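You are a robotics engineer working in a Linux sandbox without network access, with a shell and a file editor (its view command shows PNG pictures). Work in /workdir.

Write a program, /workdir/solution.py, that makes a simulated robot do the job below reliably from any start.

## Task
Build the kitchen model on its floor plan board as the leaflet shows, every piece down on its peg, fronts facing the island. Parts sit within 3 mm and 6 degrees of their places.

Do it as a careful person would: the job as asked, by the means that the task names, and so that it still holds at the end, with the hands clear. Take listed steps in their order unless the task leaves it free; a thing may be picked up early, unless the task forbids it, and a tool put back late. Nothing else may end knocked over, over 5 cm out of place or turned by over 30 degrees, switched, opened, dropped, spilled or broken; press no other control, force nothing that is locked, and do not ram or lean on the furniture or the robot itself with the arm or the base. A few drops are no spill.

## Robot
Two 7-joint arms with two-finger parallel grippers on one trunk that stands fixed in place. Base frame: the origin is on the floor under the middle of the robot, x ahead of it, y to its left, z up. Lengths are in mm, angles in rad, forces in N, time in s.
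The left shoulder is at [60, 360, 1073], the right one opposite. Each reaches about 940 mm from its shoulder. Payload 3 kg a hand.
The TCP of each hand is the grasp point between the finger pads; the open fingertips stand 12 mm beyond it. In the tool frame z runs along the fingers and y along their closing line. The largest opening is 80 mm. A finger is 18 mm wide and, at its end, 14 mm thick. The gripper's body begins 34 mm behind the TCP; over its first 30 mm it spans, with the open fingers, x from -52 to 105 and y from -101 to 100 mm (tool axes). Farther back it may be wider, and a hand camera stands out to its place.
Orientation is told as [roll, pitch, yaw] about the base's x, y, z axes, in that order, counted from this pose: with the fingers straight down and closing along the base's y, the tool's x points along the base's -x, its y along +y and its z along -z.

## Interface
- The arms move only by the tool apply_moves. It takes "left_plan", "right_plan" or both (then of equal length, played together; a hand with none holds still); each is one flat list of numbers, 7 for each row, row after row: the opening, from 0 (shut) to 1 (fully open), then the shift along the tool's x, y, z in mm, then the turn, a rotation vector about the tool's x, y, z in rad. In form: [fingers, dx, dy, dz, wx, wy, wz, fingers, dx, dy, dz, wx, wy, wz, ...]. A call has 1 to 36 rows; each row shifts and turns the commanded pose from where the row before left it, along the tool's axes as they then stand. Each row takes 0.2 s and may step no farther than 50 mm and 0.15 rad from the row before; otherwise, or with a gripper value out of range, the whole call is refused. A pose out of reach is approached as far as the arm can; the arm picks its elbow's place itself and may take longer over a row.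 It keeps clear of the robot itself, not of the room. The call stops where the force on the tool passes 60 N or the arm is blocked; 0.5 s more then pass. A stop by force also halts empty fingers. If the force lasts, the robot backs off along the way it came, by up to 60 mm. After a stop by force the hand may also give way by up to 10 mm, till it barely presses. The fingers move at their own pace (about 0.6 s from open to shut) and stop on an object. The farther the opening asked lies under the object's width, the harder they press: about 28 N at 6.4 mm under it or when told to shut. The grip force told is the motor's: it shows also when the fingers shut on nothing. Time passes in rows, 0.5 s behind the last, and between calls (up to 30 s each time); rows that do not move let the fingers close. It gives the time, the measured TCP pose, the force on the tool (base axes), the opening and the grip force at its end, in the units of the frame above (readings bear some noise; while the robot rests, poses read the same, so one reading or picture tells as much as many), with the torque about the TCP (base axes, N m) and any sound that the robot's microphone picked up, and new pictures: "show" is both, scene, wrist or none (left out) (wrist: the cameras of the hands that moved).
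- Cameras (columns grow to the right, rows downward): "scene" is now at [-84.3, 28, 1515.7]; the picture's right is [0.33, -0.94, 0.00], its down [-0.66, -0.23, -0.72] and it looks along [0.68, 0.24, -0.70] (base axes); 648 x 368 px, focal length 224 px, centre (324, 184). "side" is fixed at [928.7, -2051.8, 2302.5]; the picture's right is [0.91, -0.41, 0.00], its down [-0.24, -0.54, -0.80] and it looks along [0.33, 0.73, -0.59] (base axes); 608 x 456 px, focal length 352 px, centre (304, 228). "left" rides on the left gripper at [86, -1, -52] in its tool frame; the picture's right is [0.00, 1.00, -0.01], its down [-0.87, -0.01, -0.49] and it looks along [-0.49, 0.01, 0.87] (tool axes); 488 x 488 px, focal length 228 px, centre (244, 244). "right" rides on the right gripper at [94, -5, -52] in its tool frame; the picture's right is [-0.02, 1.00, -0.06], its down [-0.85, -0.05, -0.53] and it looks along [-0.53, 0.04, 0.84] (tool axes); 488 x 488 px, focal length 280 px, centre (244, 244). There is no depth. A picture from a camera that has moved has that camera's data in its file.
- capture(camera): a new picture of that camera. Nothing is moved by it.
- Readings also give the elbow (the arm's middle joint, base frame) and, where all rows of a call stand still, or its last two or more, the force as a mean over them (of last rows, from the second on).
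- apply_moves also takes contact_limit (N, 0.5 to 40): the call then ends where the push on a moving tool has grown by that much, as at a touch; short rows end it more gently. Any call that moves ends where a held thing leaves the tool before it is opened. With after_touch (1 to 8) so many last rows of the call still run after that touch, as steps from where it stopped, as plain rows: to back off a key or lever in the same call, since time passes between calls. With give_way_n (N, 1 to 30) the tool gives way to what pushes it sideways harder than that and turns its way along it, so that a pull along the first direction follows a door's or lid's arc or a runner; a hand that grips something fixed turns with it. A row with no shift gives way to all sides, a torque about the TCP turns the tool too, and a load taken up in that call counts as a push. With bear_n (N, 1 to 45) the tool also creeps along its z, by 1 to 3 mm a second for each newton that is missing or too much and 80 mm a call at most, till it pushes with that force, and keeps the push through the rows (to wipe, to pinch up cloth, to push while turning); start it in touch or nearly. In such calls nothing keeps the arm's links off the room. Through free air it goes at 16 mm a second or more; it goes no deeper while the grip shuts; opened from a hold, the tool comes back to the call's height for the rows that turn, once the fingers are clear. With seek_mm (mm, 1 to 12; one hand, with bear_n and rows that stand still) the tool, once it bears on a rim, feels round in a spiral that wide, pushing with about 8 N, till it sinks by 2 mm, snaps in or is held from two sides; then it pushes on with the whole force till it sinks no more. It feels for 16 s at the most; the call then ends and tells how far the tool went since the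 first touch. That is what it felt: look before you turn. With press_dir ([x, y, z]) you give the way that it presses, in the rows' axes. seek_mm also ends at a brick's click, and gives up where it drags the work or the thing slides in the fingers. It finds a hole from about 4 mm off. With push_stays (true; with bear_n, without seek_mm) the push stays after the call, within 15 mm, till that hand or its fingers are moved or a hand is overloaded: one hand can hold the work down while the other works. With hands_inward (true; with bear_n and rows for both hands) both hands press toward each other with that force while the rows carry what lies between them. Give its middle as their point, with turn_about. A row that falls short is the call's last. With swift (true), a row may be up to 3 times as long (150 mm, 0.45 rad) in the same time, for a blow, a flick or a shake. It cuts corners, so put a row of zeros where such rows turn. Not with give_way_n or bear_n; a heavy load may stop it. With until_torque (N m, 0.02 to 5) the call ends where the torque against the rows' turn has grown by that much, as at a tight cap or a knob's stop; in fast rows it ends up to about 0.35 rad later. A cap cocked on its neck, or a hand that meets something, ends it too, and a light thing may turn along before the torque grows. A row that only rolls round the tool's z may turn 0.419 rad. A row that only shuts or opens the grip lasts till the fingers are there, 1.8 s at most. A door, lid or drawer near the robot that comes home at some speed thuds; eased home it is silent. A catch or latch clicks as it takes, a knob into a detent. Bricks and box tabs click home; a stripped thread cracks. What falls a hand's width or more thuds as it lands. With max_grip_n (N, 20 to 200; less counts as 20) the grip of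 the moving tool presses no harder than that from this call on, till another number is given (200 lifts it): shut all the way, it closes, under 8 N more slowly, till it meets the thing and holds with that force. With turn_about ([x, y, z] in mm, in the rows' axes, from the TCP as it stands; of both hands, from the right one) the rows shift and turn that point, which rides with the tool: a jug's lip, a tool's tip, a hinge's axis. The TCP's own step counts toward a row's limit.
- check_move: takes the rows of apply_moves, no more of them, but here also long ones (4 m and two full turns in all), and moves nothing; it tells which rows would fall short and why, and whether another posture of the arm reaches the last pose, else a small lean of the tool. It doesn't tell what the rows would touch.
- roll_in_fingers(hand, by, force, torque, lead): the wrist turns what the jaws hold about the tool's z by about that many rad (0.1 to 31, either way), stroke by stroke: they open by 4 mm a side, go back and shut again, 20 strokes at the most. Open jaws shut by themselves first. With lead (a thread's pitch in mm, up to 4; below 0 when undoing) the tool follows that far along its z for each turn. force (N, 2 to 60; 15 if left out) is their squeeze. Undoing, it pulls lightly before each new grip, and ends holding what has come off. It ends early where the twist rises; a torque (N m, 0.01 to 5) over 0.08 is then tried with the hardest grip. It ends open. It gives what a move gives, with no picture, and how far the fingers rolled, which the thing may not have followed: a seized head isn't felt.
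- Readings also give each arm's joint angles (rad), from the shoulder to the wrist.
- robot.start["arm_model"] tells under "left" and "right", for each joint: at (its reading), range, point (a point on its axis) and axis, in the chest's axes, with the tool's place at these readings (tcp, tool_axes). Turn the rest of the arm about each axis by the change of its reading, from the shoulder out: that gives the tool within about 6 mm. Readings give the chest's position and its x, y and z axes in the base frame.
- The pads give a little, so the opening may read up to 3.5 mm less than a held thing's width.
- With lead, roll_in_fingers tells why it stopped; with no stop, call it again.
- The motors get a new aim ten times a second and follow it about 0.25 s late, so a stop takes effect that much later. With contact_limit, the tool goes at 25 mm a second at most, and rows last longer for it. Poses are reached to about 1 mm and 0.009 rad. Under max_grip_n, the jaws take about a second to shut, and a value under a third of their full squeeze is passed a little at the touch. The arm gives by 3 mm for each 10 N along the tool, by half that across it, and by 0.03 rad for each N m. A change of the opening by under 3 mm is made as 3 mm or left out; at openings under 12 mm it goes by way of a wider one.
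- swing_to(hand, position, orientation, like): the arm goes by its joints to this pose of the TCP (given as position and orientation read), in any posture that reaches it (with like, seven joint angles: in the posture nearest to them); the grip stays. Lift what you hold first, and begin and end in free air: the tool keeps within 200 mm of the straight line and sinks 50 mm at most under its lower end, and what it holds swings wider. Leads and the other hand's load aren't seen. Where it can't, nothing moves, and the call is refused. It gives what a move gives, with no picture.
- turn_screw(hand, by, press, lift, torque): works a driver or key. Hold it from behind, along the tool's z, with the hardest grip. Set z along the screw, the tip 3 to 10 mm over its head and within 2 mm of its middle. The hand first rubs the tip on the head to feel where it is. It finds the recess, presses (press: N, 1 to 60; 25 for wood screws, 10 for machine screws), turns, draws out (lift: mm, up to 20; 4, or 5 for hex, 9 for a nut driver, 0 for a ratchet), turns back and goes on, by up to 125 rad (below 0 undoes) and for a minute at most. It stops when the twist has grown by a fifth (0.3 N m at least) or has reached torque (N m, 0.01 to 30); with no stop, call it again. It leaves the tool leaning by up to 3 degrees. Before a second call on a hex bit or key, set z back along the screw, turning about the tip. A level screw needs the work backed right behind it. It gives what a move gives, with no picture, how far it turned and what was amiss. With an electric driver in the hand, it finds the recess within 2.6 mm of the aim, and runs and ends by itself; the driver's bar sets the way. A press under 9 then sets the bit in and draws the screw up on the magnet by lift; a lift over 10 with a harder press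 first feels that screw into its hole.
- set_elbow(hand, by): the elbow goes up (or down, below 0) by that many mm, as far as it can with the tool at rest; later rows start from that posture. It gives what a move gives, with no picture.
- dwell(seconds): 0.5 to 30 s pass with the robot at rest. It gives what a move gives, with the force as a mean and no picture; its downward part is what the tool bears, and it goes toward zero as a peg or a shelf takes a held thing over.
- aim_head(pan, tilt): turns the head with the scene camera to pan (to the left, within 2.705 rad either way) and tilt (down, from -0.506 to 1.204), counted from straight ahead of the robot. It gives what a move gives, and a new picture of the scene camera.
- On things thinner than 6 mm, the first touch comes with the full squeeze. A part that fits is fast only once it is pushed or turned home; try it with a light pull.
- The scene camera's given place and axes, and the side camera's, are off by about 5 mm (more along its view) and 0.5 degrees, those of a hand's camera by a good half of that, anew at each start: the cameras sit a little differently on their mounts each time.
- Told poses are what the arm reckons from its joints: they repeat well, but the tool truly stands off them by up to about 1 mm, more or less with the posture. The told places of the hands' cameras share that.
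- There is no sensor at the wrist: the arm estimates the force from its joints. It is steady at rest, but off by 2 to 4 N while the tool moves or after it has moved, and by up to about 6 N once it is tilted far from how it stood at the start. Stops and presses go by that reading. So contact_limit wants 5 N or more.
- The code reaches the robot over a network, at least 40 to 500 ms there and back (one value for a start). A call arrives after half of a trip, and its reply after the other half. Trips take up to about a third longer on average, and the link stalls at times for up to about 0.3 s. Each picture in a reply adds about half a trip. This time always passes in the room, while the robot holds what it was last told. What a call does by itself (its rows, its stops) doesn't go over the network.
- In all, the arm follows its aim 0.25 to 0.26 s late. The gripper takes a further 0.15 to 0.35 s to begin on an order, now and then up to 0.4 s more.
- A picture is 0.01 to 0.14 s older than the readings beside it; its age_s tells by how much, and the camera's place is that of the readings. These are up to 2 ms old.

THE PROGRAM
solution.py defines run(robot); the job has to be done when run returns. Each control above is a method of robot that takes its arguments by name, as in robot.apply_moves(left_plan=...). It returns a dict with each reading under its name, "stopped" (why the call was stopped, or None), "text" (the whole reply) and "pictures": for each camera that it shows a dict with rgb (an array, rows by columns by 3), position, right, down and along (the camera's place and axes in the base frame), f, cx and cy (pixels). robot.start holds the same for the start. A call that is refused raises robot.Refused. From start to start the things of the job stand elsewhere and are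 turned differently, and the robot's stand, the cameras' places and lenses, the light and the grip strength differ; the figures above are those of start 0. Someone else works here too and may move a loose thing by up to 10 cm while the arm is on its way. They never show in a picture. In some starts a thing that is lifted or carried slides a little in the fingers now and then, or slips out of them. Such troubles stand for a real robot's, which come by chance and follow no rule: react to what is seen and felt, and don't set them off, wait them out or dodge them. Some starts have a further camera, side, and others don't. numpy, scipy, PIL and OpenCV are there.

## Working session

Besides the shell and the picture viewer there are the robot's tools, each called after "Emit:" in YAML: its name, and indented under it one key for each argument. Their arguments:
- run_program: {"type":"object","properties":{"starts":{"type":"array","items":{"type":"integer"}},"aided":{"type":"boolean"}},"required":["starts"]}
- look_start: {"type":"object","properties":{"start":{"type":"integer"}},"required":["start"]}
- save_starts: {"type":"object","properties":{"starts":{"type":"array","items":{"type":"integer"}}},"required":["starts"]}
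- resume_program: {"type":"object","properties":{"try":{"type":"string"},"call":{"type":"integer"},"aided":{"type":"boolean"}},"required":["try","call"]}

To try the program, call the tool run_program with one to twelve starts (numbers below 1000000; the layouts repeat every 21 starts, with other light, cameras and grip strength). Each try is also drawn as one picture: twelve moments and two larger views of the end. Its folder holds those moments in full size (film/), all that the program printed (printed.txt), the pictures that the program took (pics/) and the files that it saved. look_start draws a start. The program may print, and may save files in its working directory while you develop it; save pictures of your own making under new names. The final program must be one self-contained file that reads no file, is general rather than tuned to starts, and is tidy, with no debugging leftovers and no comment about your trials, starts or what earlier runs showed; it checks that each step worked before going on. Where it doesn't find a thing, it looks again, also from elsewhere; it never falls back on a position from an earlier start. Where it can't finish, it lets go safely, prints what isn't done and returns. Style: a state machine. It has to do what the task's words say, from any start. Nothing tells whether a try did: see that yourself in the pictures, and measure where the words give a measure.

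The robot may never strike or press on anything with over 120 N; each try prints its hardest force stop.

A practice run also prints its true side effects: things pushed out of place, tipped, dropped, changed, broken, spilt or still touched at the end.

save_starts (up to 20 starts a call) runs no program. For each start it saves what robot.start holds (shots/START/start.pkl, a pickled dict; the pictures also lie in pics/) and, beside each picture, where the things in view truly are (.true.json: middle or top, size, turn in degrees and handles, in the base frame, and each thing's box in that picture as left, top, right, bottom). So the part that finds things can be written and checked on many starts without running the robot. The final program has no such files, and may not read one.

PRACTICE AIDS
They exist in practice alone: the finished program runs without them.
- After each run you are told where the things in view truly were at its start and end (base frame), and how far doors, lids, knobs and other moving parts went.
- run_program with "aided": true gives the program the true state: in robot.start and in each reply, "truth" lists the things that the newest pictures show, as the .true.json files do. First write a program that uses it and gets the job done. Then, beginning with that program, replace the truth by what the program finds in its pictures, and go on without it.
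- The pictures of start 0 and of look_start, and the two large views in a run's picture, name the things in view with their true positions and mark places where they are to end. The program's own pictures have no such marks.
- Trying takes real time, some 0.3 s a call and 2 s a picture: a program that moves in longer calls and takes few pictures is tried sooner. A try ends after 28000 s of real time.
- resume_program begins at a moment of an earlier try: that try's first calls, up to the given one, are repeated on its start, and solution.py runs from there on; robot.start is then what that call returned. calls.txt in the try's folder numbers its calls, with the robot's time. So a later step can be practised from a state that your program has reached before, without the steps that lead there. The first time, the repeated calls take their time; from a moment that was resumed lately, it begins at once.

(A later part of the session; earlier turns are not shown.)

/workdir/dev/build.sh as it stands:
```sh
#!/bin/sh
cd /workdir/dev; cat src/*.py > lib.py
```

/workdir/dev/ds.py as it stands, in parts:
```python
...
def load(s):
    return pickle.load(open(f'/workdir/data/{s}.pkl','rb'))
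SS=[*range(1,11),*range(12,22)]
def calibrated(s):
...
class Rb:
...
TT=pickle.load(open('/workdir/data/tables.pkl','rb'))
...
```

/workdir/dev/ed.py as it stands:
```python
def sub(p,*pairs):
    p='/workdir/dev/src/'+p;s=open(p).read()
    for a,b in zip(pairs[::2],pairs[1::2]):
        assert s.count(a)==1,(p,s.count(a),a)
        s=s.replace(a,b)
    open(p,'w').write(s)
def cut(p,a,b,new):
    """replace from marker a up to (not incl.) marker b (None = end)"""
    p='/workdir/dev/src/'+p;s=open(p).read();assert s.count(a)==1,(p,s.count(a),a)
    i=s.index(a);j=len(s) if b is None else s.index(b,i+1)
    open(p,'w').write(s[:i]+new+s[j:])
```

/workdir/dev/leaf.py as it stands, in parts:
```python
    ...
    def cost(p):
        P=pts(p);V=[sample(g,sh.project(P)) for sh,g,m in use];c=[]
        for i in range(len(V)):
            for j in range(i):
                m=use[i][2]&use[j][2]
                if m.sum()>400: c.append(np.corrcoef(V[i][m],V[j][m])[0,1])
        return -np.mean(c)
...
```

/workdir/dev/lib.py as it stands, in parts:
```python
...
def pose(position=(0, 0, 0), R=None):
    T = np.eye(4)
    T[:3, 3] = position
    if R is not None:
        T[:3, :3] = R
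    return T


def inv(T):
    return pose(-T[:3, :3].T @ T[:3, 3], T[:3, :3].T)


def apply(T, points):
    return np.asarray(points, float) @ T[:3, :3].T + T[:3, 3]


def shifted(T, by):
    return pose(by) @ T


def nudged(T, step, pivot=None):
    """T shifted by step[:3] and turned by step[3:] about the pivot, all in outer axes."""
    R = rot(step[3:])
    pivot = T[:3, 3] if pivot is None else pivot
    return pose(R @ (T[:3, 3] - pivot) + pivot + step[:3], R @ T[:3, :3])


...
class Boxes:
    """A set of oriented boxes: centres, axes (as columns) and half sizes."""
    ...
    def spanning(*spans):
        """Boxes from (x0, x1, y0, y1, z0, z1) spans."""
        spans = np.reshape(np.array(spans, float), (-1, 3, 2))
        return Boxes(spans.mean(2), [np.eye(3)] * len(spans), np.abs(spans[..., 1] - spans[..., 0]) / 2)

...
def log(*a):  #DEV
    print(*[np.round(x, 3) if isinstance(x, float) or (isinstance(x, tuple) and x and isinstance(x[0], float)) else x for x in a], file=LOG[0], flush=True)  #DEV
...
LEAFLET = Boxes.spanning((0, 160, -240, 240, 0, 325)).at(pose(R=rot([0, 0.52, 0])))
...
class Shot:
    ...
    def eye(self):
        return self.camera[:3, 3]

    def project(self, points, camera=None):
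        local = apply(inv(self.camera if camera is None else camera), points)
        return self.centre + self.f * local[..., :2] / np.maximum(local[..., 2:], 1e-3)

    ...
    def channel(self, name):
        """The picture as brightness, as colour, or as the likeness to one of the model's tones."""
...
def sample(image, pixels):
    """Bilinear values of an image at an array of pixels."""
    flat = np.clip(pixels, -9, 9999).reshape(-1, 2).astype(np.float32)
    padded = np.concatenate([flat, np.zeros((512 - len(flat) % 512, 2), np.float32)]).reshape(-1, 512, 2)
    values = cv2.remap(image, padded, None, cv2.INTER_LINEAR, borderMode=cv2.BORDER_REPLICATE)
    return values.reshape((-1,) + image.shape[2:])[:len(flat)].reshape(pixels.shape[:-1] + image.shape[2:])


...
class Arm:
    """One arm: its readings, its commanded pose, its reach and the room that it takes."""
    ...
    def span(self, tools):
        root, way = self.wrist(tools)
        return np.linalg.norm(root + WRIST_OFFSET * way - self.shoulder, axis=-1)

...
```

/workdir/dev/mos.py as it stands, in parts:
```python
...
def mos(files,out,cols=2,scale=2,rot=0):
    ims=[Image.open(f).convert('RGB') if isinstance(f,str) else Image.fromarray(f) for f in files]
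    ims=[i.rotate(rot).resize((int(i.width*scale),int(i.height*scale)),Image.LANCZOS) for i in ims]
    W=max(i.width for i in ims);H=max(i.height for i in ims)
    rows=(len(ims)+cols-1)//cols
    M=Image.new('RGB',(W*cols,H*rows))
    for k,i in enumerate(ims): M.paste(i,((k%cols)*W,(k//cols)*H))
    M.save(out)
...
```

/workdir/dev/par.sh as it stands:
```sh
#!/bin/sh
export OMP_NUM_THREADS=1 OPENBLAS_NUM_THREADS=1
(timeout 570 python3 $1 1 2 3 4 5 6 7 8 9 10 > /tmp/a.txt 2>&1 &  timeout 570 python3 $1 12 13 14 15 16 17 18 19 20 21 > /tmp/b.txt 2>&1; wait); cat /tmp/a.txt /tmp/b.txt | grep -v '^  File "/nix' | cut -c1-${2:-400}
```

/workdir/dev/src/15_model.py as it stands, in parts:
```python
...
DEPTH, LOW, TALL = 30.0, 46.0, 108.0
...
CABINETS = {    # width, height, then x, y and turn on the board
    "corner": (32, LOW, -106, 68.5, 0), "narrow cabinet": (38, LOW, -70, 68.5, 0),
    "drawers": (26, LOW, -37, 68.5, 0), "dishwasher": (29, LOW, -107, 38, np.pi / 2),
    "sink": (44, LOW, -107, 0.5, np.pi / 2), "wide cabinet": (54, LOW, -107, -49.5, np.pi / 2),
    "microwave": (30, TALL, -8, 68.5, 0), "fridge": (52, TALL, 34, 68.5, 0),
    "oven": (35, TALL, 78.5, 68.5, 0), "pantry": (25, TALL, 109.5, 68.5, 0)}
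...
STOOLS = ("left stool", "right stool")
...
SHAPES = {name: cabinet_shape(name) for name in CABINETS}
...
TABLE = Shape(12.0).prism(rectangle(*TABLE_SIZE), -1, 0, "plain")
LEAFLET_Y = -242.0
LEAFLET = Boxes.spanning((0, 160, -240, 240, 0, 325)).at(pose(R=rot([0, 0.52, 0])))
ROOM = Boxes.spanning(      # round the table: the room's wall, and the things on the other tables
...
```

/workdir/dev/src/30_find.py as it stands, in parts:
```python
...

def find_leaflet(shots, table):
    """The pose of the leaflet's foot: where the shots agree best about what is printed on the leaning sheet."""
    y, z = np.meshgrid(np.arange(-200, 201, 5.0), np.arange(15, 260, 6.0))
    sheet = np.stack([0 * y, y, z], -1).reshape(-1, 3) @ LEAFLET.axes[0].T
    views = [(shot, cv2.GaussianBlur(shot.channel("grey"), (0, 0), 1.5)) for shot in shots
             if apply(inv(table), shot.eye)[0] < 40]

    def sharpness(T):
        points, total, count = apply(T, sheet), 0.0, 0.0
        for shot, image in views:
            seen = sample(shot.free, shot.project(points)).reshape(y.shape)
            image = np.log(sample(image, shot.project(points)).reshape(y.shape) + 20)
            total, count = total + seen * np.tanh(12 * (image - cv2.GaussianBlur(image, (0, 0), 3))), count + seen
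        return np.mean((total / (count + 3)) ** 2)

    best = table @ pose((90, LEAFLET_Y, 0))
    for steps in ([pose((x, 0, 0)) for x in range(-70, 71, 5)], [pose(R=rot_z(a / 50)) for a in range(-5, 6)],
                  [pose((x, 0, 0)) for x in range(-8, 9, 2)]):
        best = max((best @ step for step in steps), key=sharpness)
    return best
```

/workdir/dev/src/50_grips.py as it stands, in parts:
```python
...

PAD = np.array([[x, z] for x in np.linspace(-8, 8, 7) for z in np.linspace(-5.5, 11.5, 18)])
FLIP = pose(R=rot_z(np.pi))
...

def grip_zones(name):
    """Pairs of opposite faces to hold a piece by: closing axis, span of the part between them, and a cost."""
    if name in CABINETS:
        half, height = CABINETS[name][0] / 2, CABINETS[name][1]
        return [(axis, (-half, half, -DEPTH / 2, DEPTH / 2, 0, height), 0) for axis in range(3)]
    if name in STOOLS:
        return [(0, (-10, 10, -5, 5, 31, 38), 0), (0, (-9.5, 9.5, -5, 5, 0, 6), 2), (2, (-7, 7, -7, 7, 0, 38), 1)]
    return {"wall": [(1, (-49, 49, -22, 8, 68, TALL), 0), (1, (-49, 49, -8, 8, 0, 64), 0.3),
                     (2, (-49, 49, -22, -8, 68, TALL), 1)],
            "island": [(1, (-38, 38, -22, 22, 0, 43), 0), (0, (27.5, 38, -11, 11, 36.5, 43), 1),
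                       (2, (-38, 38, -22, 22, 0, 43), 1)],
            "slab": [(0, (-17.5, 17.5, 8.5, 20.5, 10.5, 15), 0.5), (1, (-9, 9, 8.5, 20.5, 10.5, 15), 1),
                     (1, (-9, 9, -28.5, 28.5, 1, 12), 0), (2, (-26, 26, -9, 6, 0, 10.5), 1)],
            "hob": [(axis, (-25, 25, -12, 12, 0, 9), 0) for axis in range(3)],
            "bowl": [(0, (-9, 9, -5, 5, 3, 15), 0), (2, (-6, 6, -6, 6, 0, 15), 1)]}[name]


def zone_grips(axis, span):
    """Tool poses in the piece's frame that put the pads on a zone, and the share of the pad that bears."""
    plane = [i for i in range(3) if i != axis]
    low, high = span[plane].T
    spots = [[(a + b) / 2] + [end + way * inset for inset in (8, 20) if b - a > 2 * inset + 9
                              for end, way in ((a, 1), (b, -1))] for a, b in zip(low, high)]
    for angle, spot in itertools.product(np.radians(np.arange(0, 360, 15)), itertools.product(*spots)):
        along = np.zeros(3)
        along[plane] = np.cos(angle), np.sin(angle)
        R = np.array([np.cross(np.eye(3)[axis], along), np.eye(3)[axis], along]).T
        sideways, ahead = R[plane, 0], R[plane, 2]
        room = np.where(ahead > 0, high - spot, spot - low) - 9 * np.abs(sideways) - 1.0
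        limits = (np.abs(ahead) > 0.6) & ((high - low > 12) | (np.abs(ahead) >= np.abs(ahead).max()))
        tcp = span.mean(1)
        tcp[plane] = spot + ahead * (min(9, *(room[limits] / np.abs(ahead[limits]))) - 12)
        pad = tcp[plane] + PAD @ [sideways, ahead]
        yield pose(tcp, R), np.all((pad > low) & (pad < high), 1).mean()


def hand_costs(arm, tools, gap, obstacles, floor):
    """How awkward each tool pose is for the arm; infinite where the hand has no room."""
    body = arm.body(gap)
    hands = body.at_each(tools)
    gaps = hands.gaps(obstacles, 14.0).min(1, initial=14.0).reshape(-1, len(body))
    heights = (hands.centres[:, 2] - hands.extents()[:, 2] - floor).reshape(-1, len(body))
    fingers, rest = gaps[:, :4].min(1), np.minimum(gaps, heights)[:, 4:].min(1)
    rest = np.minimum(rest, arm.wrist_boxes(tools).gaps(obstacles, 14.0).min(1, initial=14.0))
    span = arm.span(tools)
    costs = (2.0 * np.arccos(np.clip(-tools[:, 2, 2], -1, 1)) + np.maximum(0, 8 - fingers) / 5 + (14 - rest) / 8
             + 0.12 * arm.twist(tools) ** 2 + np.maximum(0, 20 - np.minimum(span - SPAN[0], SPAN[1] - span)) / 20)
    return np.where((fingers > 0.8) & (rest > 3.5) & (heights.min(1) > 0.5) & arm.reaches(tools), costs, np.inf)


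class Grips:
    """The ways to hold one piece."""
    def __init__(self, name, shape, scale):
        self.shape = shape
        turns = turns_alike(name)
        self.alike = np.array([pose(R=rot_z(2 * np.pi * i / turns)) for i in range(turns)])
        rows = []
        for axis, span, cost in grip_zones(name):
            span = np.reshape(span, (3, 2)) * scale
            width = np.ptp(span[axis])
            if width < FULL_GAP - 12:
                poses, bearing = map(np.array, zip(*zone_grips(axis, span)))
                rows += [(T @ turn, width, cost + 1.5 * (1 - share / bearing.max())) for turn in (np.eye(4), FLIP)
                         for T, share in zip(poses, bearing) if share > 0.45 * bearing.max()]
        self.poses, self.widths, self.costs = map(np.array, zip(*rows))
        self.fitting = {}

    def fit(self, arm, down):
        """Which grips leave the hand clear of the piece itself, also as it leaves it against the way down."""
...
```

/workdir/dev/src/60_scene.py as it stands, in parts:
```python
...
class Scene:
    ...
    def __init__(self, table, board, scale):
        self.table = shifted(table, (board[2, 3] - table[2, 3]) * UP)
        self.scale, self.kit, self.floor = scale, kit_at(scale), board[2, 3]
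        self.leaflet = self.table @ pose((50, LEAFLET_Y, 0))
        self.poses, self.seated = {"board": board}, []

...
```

```bash
cd /workdir/dev && cat expbase.py exp2.py collect.py t6.py lay.py | cut -c1-260
```

```text
NAMES={"corner block":"corner","narrow cabinet block":"narrow cabinet","drawer block":"drawers","dishwasher block":"dishwasher","sink block":"sink","wide cabinet block":"wide cabinet","microwave block":"microwave","fridge block":"fridge","oven block":"oven","p
def tpose(t): return pose((t['centre'][0],t['centre'][1],t['foot_top_z'][0]),rot_z(np.radians(t['yaw'])))
class Spy:
    def __init__(s,r): s.r=r;s.T={};s.pics=[];s.stools=[];s.note(r.start)
    def note(s,rep):
        for t in rep.get('truth',[]):
            n=NAMES.get(t['name'])
            if n=='stool':
                k=[i for i,c in enumerate(s.stools) if np.linalg.norm(np.array(c)-t['centre'])<25]
                if not k and len(s.stools)<2: s.stools.append(t['centre']);k=[len(s.stools)-1]
                n=STOOLS[k[0]] if k else 'stool3'
            if n: s.T[n]=t
    def __getattr__(s,k):
        v=getattr(s.r,k)
        if k in('start','Refused'): return v
        def f(**kw):
            rep=v(**kw);s.note(rep);return rep
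        return f
    def show(s,n): t=s.T.get(n);return t and (n,t['centre'],t['yaw'],t['tilt'],t['foot_top_z']).__repr__()
SAVED=[]
def snap(arm,tag):
    sh=arm.shoot();SAVED.append((tag,sh));return sh
def dump(j):
    for _,sh in SAVED: sh._channels={}
    f=lambda sh:dict(rgb=sh.rgb,told=sh.told,f=sh.f,centre=sh.centre,mount=sh.mount,tool=sh.tool,blockers=sh.blockers.__dict__)
    pickle.dump(dict(shots=[('cal',f(s)) for s in j.shots]+[(t,f(s)) for t,s in SAVED],board=j.scene.board,scale=j.scene.scale,table=j.scene.table),open('log.pkl','wb'))
def setup(robot):
    LOG[0]=open('log.txt','w')
    spy=Spy(robot);j=Job(spy);j.overview();j.calibrate();S=j.scene
    log(spy.show('board'),spy.T['board']['size'])
    for n,t in spy.T.items():
        if n in SHAPES: S.poses[n]=tpose(t)@pose((0,7*S.scale*(n=='wall'),0))
    return spy,j,S
def first(a): return a.text.split('\n')[0][:150]
def pick(spy,j,n,seat=None):
    S=j.scene;G=Grips(n,S.scale);ob=S.things(n);best=None
    seat=S.seat(n) if seat is None else seat
    for a in j.arms:
        F,tf=G.rate(a,seat,ob,S.floor);K,tk=G.rate(a,S.poses[n],ob,S.floor);i=np.argmin(F+K)
        if best is None or (F+K)[i]<best[0]: best=((F+K)[i],a,i,tk[i],tf[i])
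    c,a,i,tk,tf=best;g=G.poses[i];w=G.widths[i]
    log('pick',n,c,a.hand,six(g),w)
    if not np.isfinite(c): return None
    j.park(j.other(a));a.follow([],opening=w+14,rest=3)
    a.travel(shifted(tk,45*UP),a.body(w+14),S.things()+S.top(),[tk])
    sh=snap(a,n+' over');T0=tk@inv(g);T0[2,3]=S.floor
    T,_=fit_pose([sh],SHAPES[n],T0,S.scale,S.pieces(n),[3,3,0,0,0,.05*(len(G.alike)<3)])
    log('refit',six(inv(T0)@T),agreement([sh],SHAPES[n],T,S.scale,S.pieces(n)),spy.show(n))
    tk=T@g;a.follow([shifted(tk,30*UP),tk],contact_limit=8)
    log('down',six(inv(tk)@a.tool),a.force,first(a))
    snap(a,n+' down')
    a.follow([],opening=0);log('closed',a.gap,w,a.force,a.reply[a.hand+'_grip_force'],first(a))
    held=inv(g)
    def inhand(tag):
        sh=snap(a,n+' '+tag)
        T,_=fit_pose([sh],SHAPES[n],a.tool@held,S.scale,Boxes(),[3,.7,3,.01,.08,.01],axes=a.tool[:3,:3])
        log(tag,six(inv(a.tool)@T@g),agreement([sh],SHAPES[n],T,S.scale),spy.show(n));return sh,T
    inhand('gripped')
    a.follow([shifted(a.aim,25*UP)],10);log(first(a));inhand('lifted')
    return a,g,w,tf,inhand
def run(robot):
    spy,j,S=setup(robot)
    try:
        n='narrow cabinet'
        a,g,w,tf,inhand=pick(spy,j,n)
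        a.travel(shifted(tf,14*UP),a.body(w)+SHAPES[n].boxes.at(inv(g),S.scale),S.things(n)+S.top(),[tf],30)
        Rb=S.board[:3,:3]
        E=lambda:Rb.T@(a.tool[:3,3]-tf[:3,3])
        def rel(v,n=1,rest=0,**kw):
            v=a.tool[:3,:3].T@Rb@np.array(v,float)/n
            a.read(spy.apply_moves(**{a.hand+'_plan':[0,*map(float,v),0,0,0]*n+[0]*7*rest},**kw))
            log('rel',Rb.T@a.tool[:3,:3]@v*n,kw,'->',E(),a.force,a.reply['t'],a.stopped,[l for l in a.text.split('\n') if not l.startswith(('left_','right_','t:','chest','head'))])
        log(E())
        for i in range(3): rel((0,0,0))
        for v in ((.5,0,0),(.5,0,0),(.5,0,0),(-.5,0,0),(-.5,0,0),(-.5,0,0),(0,.5,0),(0,.5,0),(0,.5,0),(0,-.5,0),(0,-.5,0),(0,-.5,0),(0,0,-4),(0,0,4),(0,0,-4)): rel(v)
        for o,lim in (((0,0),6),((0,2),6),((0,2),20),((3,0),20),((0,-2.5),20)):
            rel((*o,0));rel((0,0,-20),10,contact_limit=lim);log(a.reply.keys());rel((0,0,0));rel((0,0,10-E()[2]),2);rel((-o[0],-o[1],0))
        for o in ((0,2.5),(3,0),(-2.5,-2.5)):
            e=E();rel((o[0]-e[0],o[1]-e[1],8-e[2]));rel((0,0,0),rest=8,bear_n=15);rel((0,0,0),rest=3,bear_n=15,seek_mm=5);rel((0,0,10-E()[2]),2);inhand('after');log(spy.show('board'))
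    finally: dump(j)
import pickle,sys,time
LEAF=Boxes.spanning((0,200,-470,-40,0,300)).at(pose((95,0,0),rot([0,.25,0])))
ROOM=Boxes.spanning((-1500,1500,480,700,-700,1500),(-310,310,-480,480,-40,0),(-200,900,-900,-540,-40,320),(370,900,-900,480,-40,320))+LEAF
def run(robot):
    sys.stdout=open('log.txt','w')
    arms={h:Arm(robot,h) for h in HANDS}
    TR={}
    shots=[]
    def snap(a,tag):
        r=robot.capture(camera=a.hand)
        for t in r['truth']: TR[t['name']+str([round(c/15) for c in t['centre']] if 'stool' in t['name'] else '')]=t
        s=Shot(r['pictures'][a.hand],a.mount,a.tool,hand_boxes(a.gap)[:5].grown(2.5).at(a.tool))
        shots.append(s); log.append(dict(h=a.hand,pic=r['pictures'][a.hand],tool=a.tool,tag=tag,truth=r['truth']))
        print(a.hand,tag,a.tool[:3,3],a.elbow,a.stopped,a.text.split('\n')[0],[l for l in a.text.split('\n') if a.hand+'_joint' in l],a.twist(a.tool))
        return s
    log=[]
    like={}
    for a in arms.values(): a.follow([shifted(a.aim,(1140-a.aim[2,3])*UP),pose((380,a.side*330,1140),FINGERS_DOWN)])
    for a,views in ((arms['left'],((380,330,0),(520,330,-.7))),(arms['right'],((380,-100,0),(560,-120,.7)))):
        for x,y,hd in views:
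            a.follow(a.sweep(a.aim,pose((x,y,1140),rot_z(hd)@rot([0,.15 if hd==0 else 0,0])@FINGERS_DOWN),45)); like[a.hand]=snap(a,'over')
    G=max((guess_board(sh,740) for sh in shots),key=lambda g:g[0])
    mounts=[a.mount for a in arms.values()]
    B,sc=fit_board(shots,G[1],G[2],Boxes(),(6,4))
    B,sc=fit_board(shots,B,sc,Boxes(),(4,3,2,1.5),mounts)
    T=guess_table(shots,B)
    T,_=fit_pose(shots,TABLE,T,1,LEAF.at(T),[20,20,0,0,0,.05],(6,4,3))
    print(B[:3,3],sc,T[:3,3],yaw_of(T),agreement(shots,TABLE,T,1,LEAF.at(T),3))
    room=ROOM.at(T)+Boxes.spanning((-310,310,-480,480,0,135)).at(T)
    cells=level_grid((-285,-455),(310,480),57,20).reshape(-1,3)
    cells=apply(T,cells[(cells[:,0]<100)|(cells[:,1]>-40)])
    onb=np.linalg.norm(cells[:,:2]-B[:2,3],axis=1)<120
    C=[]
    for i,a in enumerate(arms.values()):
        body=a.body(80)
        for x,y,hd in itertools.product((-290,-200,-100,0,100,200),range(-400,401,100),np.arange(8)*np.pi/4):
            for z in (200,340):
                t=T@pose((x,y,z),rot_z(hd)@FINGERS_DOWN)
                if y*a.side>=-100 and t[0,3]>300 and a.reaches(t,10) and a.clearance(t,body,room)>20:
                    pv=a.preview(t,like[a.hand]); d=pv.eye-cells
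                    q=pv.sees(cells,LEAF.at(T),25)*np.clip(320/np.linalg.norm(d,axis=1),0,1)**3
                    az=np.arctan2(d[:,1],d[:,0])[:,None]-np.arange(4)*np.pi/2-np.pi/4
                    w=q[:,None]*np.clip(np.cos(az)*np.minimum(1,np.hypot(d[:,0],d[:,1])/120)[:,None]/.75,0,1)
                    C.append((a,t,np.concatenate([w.ravel(),w[onb].ravel()*(i==0),w[onb].ravel()*(i==1)])))
                    break
    W=np.array([c[2] for c in C]);have=np.zeros(W.shape[1]);chosen=[]
    for k in range(22):
        g=np.maximum(W-have,0).sum(1);j=g.argmax();have=np.maximum(have,W[j]);chosen.append(C[j]);print('gain',g[j])
    for a in arms.values():
        other=arms['left' if a.hand=='right' else 'right']
        other.follow(other.route(other.aim,pose((330,other.side*370,1300),FINGERS_DOWN),other.body(80),room))
        todo=[t for b,t,_ in chosen if b is a]
        while todo:
            t=todo.pop(int(np.argmin([len(a.sweep(a.aim,t,45)) for t in todo])))
            way=a.route(a.aim,t,a.body(80),room)
            if way is None or not a.confirms(way): print('no way',t[:3,3],way is None); continue
            if not a.follow(way): print('SHORT',apart(a.tool,t))
            snap(a,'survey')
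    pickle.dump(dict(log=log,truth=TR,table=T,board=B,scale=sc,start={k:v for k,v in robot.start.items() if k!='pictures'}),open('log.pkl','wb'))
    sys.stdout.flush()
from ds import *
def check(n,X,d,S):
    P=true_poses(d['truth'].values(),d['scale'])
    if n=='wall' and n not in P:
        w=d['truth']['cupboard wall block'];return np.linalg.norm(apply(X,S.kit[n].middle)-w['centre']),abs(np.degrees(wrap(yaw_of(X)-np.radians(w['yaw']))))
    ks=[k for k in (STOOLS if n in STOOLS else [n]) if k in P]
    if not ks: return 0,0
    k=min(ks,key=lambda k:apart(P[k],X)[0]);dd,a=apart(P[k],X);m=turns_alike(n)
    if n in STOOLS and len(ks)<2 and dd>30: return 0,0
    return dd,0 if m>2 else abs(np.degrees(wrap(a*m)/m))
if __name__=='__main__':
  LOG[0]=open('/tmp/t6_%s.log'%sys.argv[1],'w')
  for s in [int(x) for x in sys.argv[1:]] or SS:
    d=calibrated(s);S=Scene(TT[s],d['board'],d['scale']);t=time.time();log(s)
    shots=[sh.balance(S.table,S.screens()) for sh in d['shots'][4:]]
    H=Search(shots,S);M={}
    def ways(n): return [(np.eye(3),S.floor)]+([(np.eye(3),S.floor+9.5)]+[(R,S.floor) for R in [rot([np.radians(a),0,0]) for a in (78,88,98)]] if n=='wall' else [])
    for F in FAMILIES:
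        for n,(m,X) in H.find(F,ways,.15).items(): S.poses[n]=X;M[n]=m
    out=[]
    for n in [*ORDER,'rest']:
        if n not in S.poses: out.append(n+':MISSING');continue
        f=settle(shots,n,S.kit[n],S.poses[n],S.screens(n));S.poses[n]=f[0][1]
        dd,a=check(n,f[0][1],d,S)
        if dd>2 or a>4 or f[0][0]<.5: out.append(f'{n}:{M[n]:.2f}/{f[0][0]:.2f}({dd:.1f},{a:.0f})')
    pickle.dump(S.poses,open(f'/workdir/data/poses{s}.pkl','wb'))
    print(s,round(time.time()-t),out,flush=True)
from ds import *
def top(P,table,B,sc,k=0.5,extra=()):
    im=np.full((int(760*k),int(1200*k),3),255,np.uint8)
    px=lambda p:np.int32(np.round(np.stack([(800-p[...,1])*k,(1100-p[...,0])*k],-1)))
    def bx(b,c,th=1):
        for cs in b.corners(): 
            h=cv2.convexHull(px(cs))
            cv2.polylines(im,[h],True,c,1) if th>0 else cv2.fillConvexPoly(im,h,c)
    bx(TABLE.boxes.at(table),(0,0,0));bx(BOARD.boxes.scaled(sc).at(B),(200,150,50))
    for n,T in P.items():
        if n not in SHAPES: continue
        b=SHAPES[n].boxes.scaled(sc).at(T);h=b.top()-B[2,3]
        bx(b,(255,0,0) if h>80 else (60,60,60) if h>30 else (0,160,255),-1)
        cv2.putText(im,n[:3],tuple(map(int,px(T[:3,3])+[8,-8])),0,.35,(0,0,200))
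    for b,c in extra: bx(b,c)
    return im
if __name__=='__main__':
    from mos import mos
    ims=[]
    for s in [int(x) for x in sys.argv[1:]]:
        d=calibrated(s);P=true_poses(d['truth'].values(),d['scale'])
        im=top(P,TT[s],d['board'],d['scale']);cv2.putText(im,str(s),(5,20),0,.7,(0,0,0));ims.append(im)
    mos(ims,'/tmp/lay.png',3,1)
```

View /workdir/start0/pics/000_side.png

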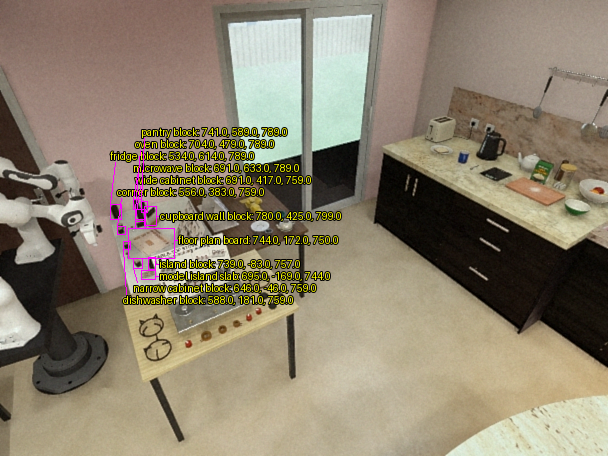

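View /workdir/start0/pics/000_right.png

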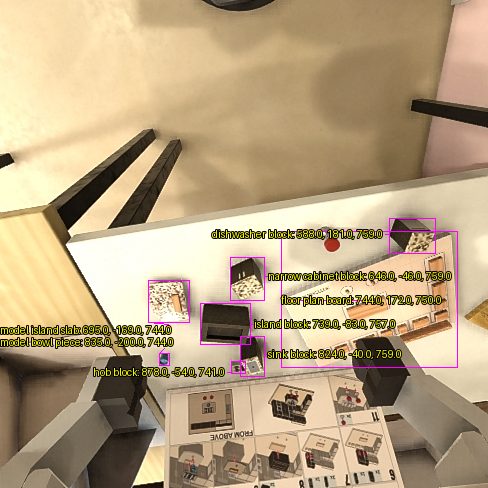

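```bash
cd /workdir/dev && cat t10.py t10b.py | cut -c1-240; cat t12.py | cut -c1-240; cat mos.py
```

```text
from ds import *
from mos import mos
ims=[]
for s in [int(x) for x in sys.argv[1:]] or SS:
    d=calibrated(s);t=time.time();L=find_leaflet(d['shots'],TT[s]);print(s,six(inv(TT[s])@L)[[0,1,5]],round(time.time()-t,1))
    pickle.dump(L,open(f'/workdir/data/leaf{s}.pkl','wb'))
    y,z=np.meshgrid(np.arange(300,-300,-2.),np.arange(380,-30,-2.));g=apply(L,np.stack([0*y,y,z],-1)@LEAFLET.axes[0].T);V=[]
    for sh in d['shots']:
        x=sample(sh.channel('colour'),sh.project(g));x[sample(sh.free,sh.project(g))<1]=np.nan;V.append(x)
    im=np.uint8(np.nan_to_num(np.nanmedian(V,0))).copy();cv2.rectangle(im,(32,25),(268,190),(0,255,0));ims.append(im)
mos(ims,'/tmp/o.png',5,1)
from ds import *
from mos import mos
ims=[]
for s in (2,13,9,12):
    d=calibrated(s);L=pickle.load(open(f'/workdir/data/leaf{s}.pkl','rb'))
    y,z=np.meshgrid(np.arange(300,-300,-1.),np.arange(380,-30,-1.));g=apply(L,np.stack([0*y,y,z],-1)@LEAFLET.axes[0].T);V=[]
    for sh in d['shots']:
        x=sample(sh.channel('colour'),sh.project(g));x[sample(sh.free,sh.project(g))<1]=np.nan;V.append(x)
    im=np.uint8(np.nan_to_num(np.nanmean(V,0))).copy();ims.append(im)
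mos(ims,'/tmp/o.png',2,1)
from t11 import *
from lay import top
from mos import mos
LOG[0]=open('/dev/null','w');ims=[]
for s in [int(x) for x in sys.argv[1:]]:
    S,arms=scene_of(s);P=Planner(S,arms)
    for k in range(45):
        if len(S.seated)==17: break
        n=ORDER[len(S.seated)]
        if n=='wall' and face_down(S.poses[n]): S.poses[n]=S.seat(n);S.seated.append(n);continue
        m=P.next_move()
        if not m:
            f=lambda T,o:np.round([x.min() for x in np.split(P.rate(n,[T],o)[0][0],2)],1).tolist()
            for w,T in (('pick',S.poses[n]),('seat',S.seat(n))):
                print(s,n,w,T[:3,3].round(),'all',f(T,S.things(n)),'noleaf',f(T,ROOM.at(S.table)+S.boxes('board')+S.pieces(n)),'nopieces',f(T,S.things(*ORDER)),'none',f(T,Boxes()))
            im=top(S.poses,S.table,S.board,S.scale,extra=[(S.boxes(n).grown(8),(0,200,0)),(LEAFLET.at(S.leaflet),(255,0,255))]);cv2.putText(im,f'{s} {n}',(5,20),0,.7,(0,0,0));ims.append(im)
        if not m or m.target is None: S.poses[n]=S.seat(n);S.seated.append(n)
        else: S.poses[m.name]=m.target
if ims: mos(ims[:12],'/tmp/o.png',4,.7)
import sys,numpy as np
from PIL import Image
def mos(files,out,cols=2,scale=2,rot=0):
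    ims=[Image.open(f).convert('RGB') if isinstance(f,str) else Image.fromarray(f) for f in files]
    ims=[i.rotate(rot).resize((int(i.width*scale),int(i.height*scale)),Image.LANCZOS) for i in ims]
    W=max(i.width for i in ims);H=max(i.height for i in ims)
    rows=(len(ims)+cols-1)//cols
    M=Image.new('RGB',(W*cols,H*rows))
    for k,i in enumerate(ims): M.paste(i,((k%cols)*W,(k//cols)*H))
    M.save(out)
if __name__=='__main__':
    mos(sys.argv[5:],sys.argv[1],int(sys.argv[2]),float(sys.argv[3]),int(sys.argv[4]))
```

```bash
cd /workdir/dev && cat > t13.py <<'E'
from ds import *
from mos import mos
ims=[]
for s in SS:
    d=calibrated(s);T=pickle.load(open(f'/workdir/data/leaf{s}.pkl','rb'))
    y, z = np.meshgrid(np.arange(280, 60, -2.5), np.arange(310, 0, -2.5))
    sheet = np.stack([0 * y, y, z], -1).reshape(-1, 3) @ LEAFLET.axes[0].T
    views = [(shot, cv2.GaussianBlur(shot.channel("grey"), (0, 0), 1.0)) for shot in d['shots'] if apply(inv(TT[s]), shot.eye)[0] < 40]
    points, total, count = apply(T, sheet), 0.0, 0.0
    for shot, image in views:
        seen = sample(shot.free, shot.project(points)).reshape(y.shape)
        image = np.log(sample(image, shot.project(points)).reshape(y.shape) + 20)
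        total, count = total + seen * np.tanh(12 * (image - cv2.GaussianBlur(image, (0, 0), 4))), count + seen
    c=total/(count+3)
    im=np.uint8(np.clip(128+c*200,0,255))[...,None].repeat(3,2).copy()
    prof=(c**2)[20:-6].mean(0)
    for i,p in enumerate(prof): im[max(0,int(123-p*600)),i]=(255,0,0)
    ims.append(im)
mos(ims,'/tmp/o.png',7,2)
E
python3 t13.py
```

```text
(no output)
```

View /tmp/o.png

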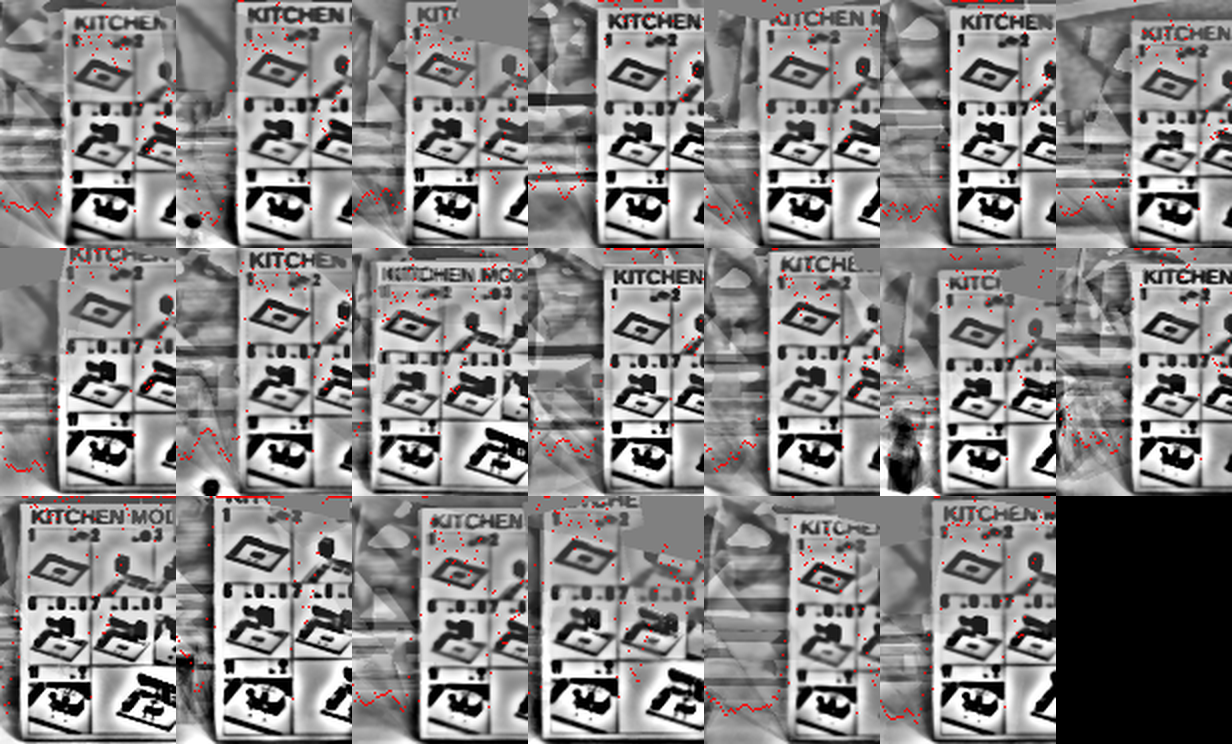

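```bash
cd /workdir/dev && python3 - <<'E'
from ed import *
cut('30_find.py','def find_leaflet',None,'''def find_leaflet(shots, table):
    """The pose of the leaflet's left foot: where the shots agree best about what is printed on the leaning sheet."""
    y, z = np.meshgrid(np.arange(90, -400, -4.0), np.arange(15, 260, 7.0))
    sheet = np.stack([0 * y, y, z], -1).reshape(-1, 3) @ LEAFLET.axes[0].T
    views = [(shot, cv2.GaussianBlur(shot.channel("grey"), (0, 0), 1.3)) for shot in shots
             if apply(inv(table), shot.eye)[0] < 40]

    def contrast(T):
        points, total, count = apply(T, sheet), 0.0 * y, 0.0
        for shot, image in views:
            seen = sample(shot.free, shot.project(points)).reshape(y.shape)
            image = np.log(sample(image, shot.project(points)).reshape(y.shape) + 20)
            total, count = total + seen * np.tanh(12 * (image - cv2.GaussianBlur(image, (0, 0), 3))), count + seen
        return total / (count + 3)

    best = table @ LEAFLET_PLACE
    for steps in ([pose((x, 0, 0)) for x in range(-50, 91, 5)],
                  [nudged(np.eye(4), np.array([0, 0, 0, 0, 0, a / 50]), LEAFLET.centres[0]) for a in range(-5, 6)],
                  [pose((x, 0, 0)) for x in range(-8, 9, 2)]):
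        best = max((best @ step for step in steps), key=lambda T: np.mean(contrast(T)[y < 0] ** 2))
    margin = contrast(best).mean(0)[y[0] > -80]
    return best @ pose((0, y[0, np.argmax(margin > 0.6 * margin.max())] + 5, 0))
''')
sub('15_model.py','LEAFLET_Y = -242.0\nLEAFLET = Boxes.spanning((0, 160, -240, 240, 0, 325))','LEAFLET_PLACE = pose((70, -35, 0))\nLEAFLET = Boxes.spanning((0, 160, -440, 0, 0, 325))')
sub('60_scene.py','self.table @ pose((50, LEAFLET_Y, 0))','self.table @ shifted(LEAFLET_PLACE, (-20, 55, 0))')
cut('50_grips.py','def grip_zones','def hand_costs','''def grip_zones(name):
    """Pairs of opposite faces to hold a piece by: closing axis, span of the part between them, and a cost."""
    if name in CABINETS:
        half, height = CABINETS[name][0] / 2, CABINETS[name][1]
        return [(axis, (-half, half, -DEPTH / 2, DEPTH / 2, 0, height), 0) for axis in range(3)]
    if name in STOOLS:
        return [(0, (-10, 10, -12, 12, 24, 44), 0), (0, (-9.5, 9.5, -5, 5, 0, 6), 2), (2, (-7, 7, -7, 7, 0, 38), 1)]
    return {"wall": [(1, (-49, 49, -22, 8, 68, TALL), 0), (1, (-49, 49, -8, 8, 0, 64), 0.3),
                     (2, (-49, 49, -22, -8, 68, TALL), 1)],
            "island": [(1, (-38, 38, -22, 22, 0, 43), 0), (0, (27.5, 38, -11, 11, 36.5, 43), 1),
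                       (2, (-38, 38, -22, 22, 0, 43), 1)],
            "slab": [(0, (-17.5, 17.5, 8.5, 20.5, 10.5, 15), 0.5), (1, (-9, 9, 8.5, 20.5, 10.5, 15), 1),
                     (1, (-9, 9, -28.5, 28.5, 1, 12), 0), (2, (-26, 26, -9, 6, 0, 10.5), 1)],
            "hob": [(axis, (-25, 25, -12, 12, 0, 9), 0) for axis in range(3)],
            "bowl": [(0, (-9, 9, -9, 9, 1, 21), 0), (2, (-6, 6, -6, 6, 0, 15), 1)]}[name]


def zone_grips(axis, span):
    """Tool poses in the piece's frame that put the pads on a zone, and the share of the pad that bears."""
    plane = [i for i in range(3) if i != axis]
    low, high = span[plane].T
    spots = [[(a + b) / 2] + [end + way * inset for inset in (8, 20) if b - a > 2 * inset + 9
                              for end, way in ((a, 1), (b, -1))] for a, b in zip(low, high)]
    for angle, spot in itertools.product(np.radians(np.arange(0, 360, 15)), itertools.product(*spots)):
        along = np.zeros(3)
        along[plane] = np.cos(angle), np.sin(angle)
        R = np.array([np.cross(np.eye(3)[axis], along), np.eye(3)[axis], along]).T
        sideways, ahead = R[plane, 0], R[plane, 2]
        beyond = 8.5 * np.abs(ahead) + 9 * np.abs(sideways) + 1 - np.where(ahead > 0, high - spot, spot - low)
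        tcp = span.mean(1)
        tcp[plane] = spot - 3.5 * ahead - np.sign(ahead) * np.maximum(beyond, 0) * (
            np.abs(ahead) > np.where(high - low > (high - low).min(), 0.75, 0.6))
        pad = tcp[plane] + PAD @ [sideways, ahead]
        yield pose(tcp, R), np.all((pad > low) & (pad < high), 1).mean()


''')
sub('50_grips.py','np.linspace(-8, 8, 7)','np.linspace(-8.5, 8.5, 18)','share > 0.45 * bearing.max()','share > 0.25 * bearing.max()')
E
sh build.sh; sed -i 's/np.arange(300,-300,-2.)/np.arange(60,-540,-2.)/; s/cv2.rectangle(im,(32,25),(268,190)/cv2.rectangle(im,(30,27),(250,190)/' t10.py; python3 t10.py 2>&1 | tail -22
python3 - <<'E'
from ds import *
for n in ['left stool','island','slab','hob','bowl','sink','wall','fridge']:
    G=Grips(n,SHAPES[n],1.0);d=load(1);a=Arm(Rb(d),'left');f=G.fit(a,np.array([0,0,-1.]))
    ok=f&(G.poses[:,2,2]<-.45)&(np.abs(G.poses[:,2,1])<.1)
    print(n,len(G.poses),{w:sorted(set(np.round(np.degrees(np.arccos(-G.poses[ok&(G.widths==w),2,2].clip(-1,1)))).astype(int).tolist())) for w in set(G.widths[ok].tolist())})
E
```

```text
/workdir/dev/t10.py:10: RuntimeWarning: All-NaN slice encountered
  im=np.uint8(np.nan_to_num(np.nanmedian(V,0))).copy();cv2.rectangle(im,(30,27),(250,190),(0,255,0));ims.append(im)
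1 [ 79.33 -37.04  -1.15] 0.4
2 [ 82.57 -35.01   1.15] 0.4
3 [ 68. -24.   0.] 0.4
4 [ 88. -44.   0.] 0.4
5 [ 75.41 -27.05   1.15] 0.5
6 [ 88. -48.   0.] 0.4
7 [107. -52.   0.] 0.4
8 [ 80. -32.   0.] 0.5
9 [ 83. -36.   0.] 0.4
10 [100.8   17.79  -2.29] 0.3
12 [ 89.01 -53.04  -1.15] 0.3
13 [ 85. -40.   0.] 0.3
14 [ 90.57 -35.05   1.15] 0.4
15 [ 85.97 -55.04   1.15] 0.4
16 [80.37 14.95 -1.15] 0.4
17 [52. -8.  0.] 0.4
18 [ 90. -44.   0.] 0.4
19 [75.53 22.95 -1.15] 0.5
20 [ 97. -64.   0.] 0.4
21 [ 70.04 -26.01  -2.29] 0.6
left stool 144 {19.0: [0, 15, 30, 45, 60], 20.0: [0, 15, 30, 45, 60]}
island 1480 {10.5: [0, 15, 30], 44.0: [0, 15, 30, 45, 60]}
slab 360 {57.0: [0, 15, 30, 45, 60], 35.0: [0, 15, 30], 12.0: [0, 15]}
hob 528 {24.0: [0, 15, 30, 45, 60], 50.0: [0, 15, 30, 45, 60]}
bowl 96 {18.0: [0, 15, 30, 45, 60]}
sink 1296 {44.0: [0, 15, 30, 45, 60], 30.0: [0, 15, 30, 45, 60]}
wall 2160 {30.0: [0, 15, 30, 45, 60]}
fridge 1920 {52.0: [0, 15, 30, 45, 60], 30.0: [0, 15, 30, 45, 60]}
```

```bash
cd /workdir/dev && python3 - <<'E'
from ed import *
sub('50_grips.py','0.75, 0.6))','0.75, 0.45))','(-9, 9, -9, 9, 1, 21)','(-9, 9, -11, 11, 1, 21)')
E
sh build.sh; sh par.sh t11.py
```

```text
1 22 13 corn dish oven<sin wide frid
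2 24 8 micr<nar pant<nar frid<dra oven<dra draw~ left<wal hob
3 21 10 frid<cor narr sink oven
4 22 11 oven<nar draw<nar wide frid slab
5 22 5 dish micr oven slab<pan hob
6 20 11 draw micr slab
7 20 6 narr frid<sin sink micr~
8 21 5 frid<cor micr<dra draw hob
9 22 11 narr dish bowl<wal frid oven
10 18 5 draw wall~
12 20 10 narr draw sink
13 19 6 pant<cor sink HOB!!
14 21 5 oven<cor narr micr pant
15 21 8 narr draw wide slab
16 20 7 narr draw dish
17 18 4 pant
18 22 7 micr<cor draw wall~ oven pant hob
19 23 8 corn oven<nar pant<dra draw sink micr<wid wall~
20 18 6 frid
21 22 6 sink micr frid oven pant
```

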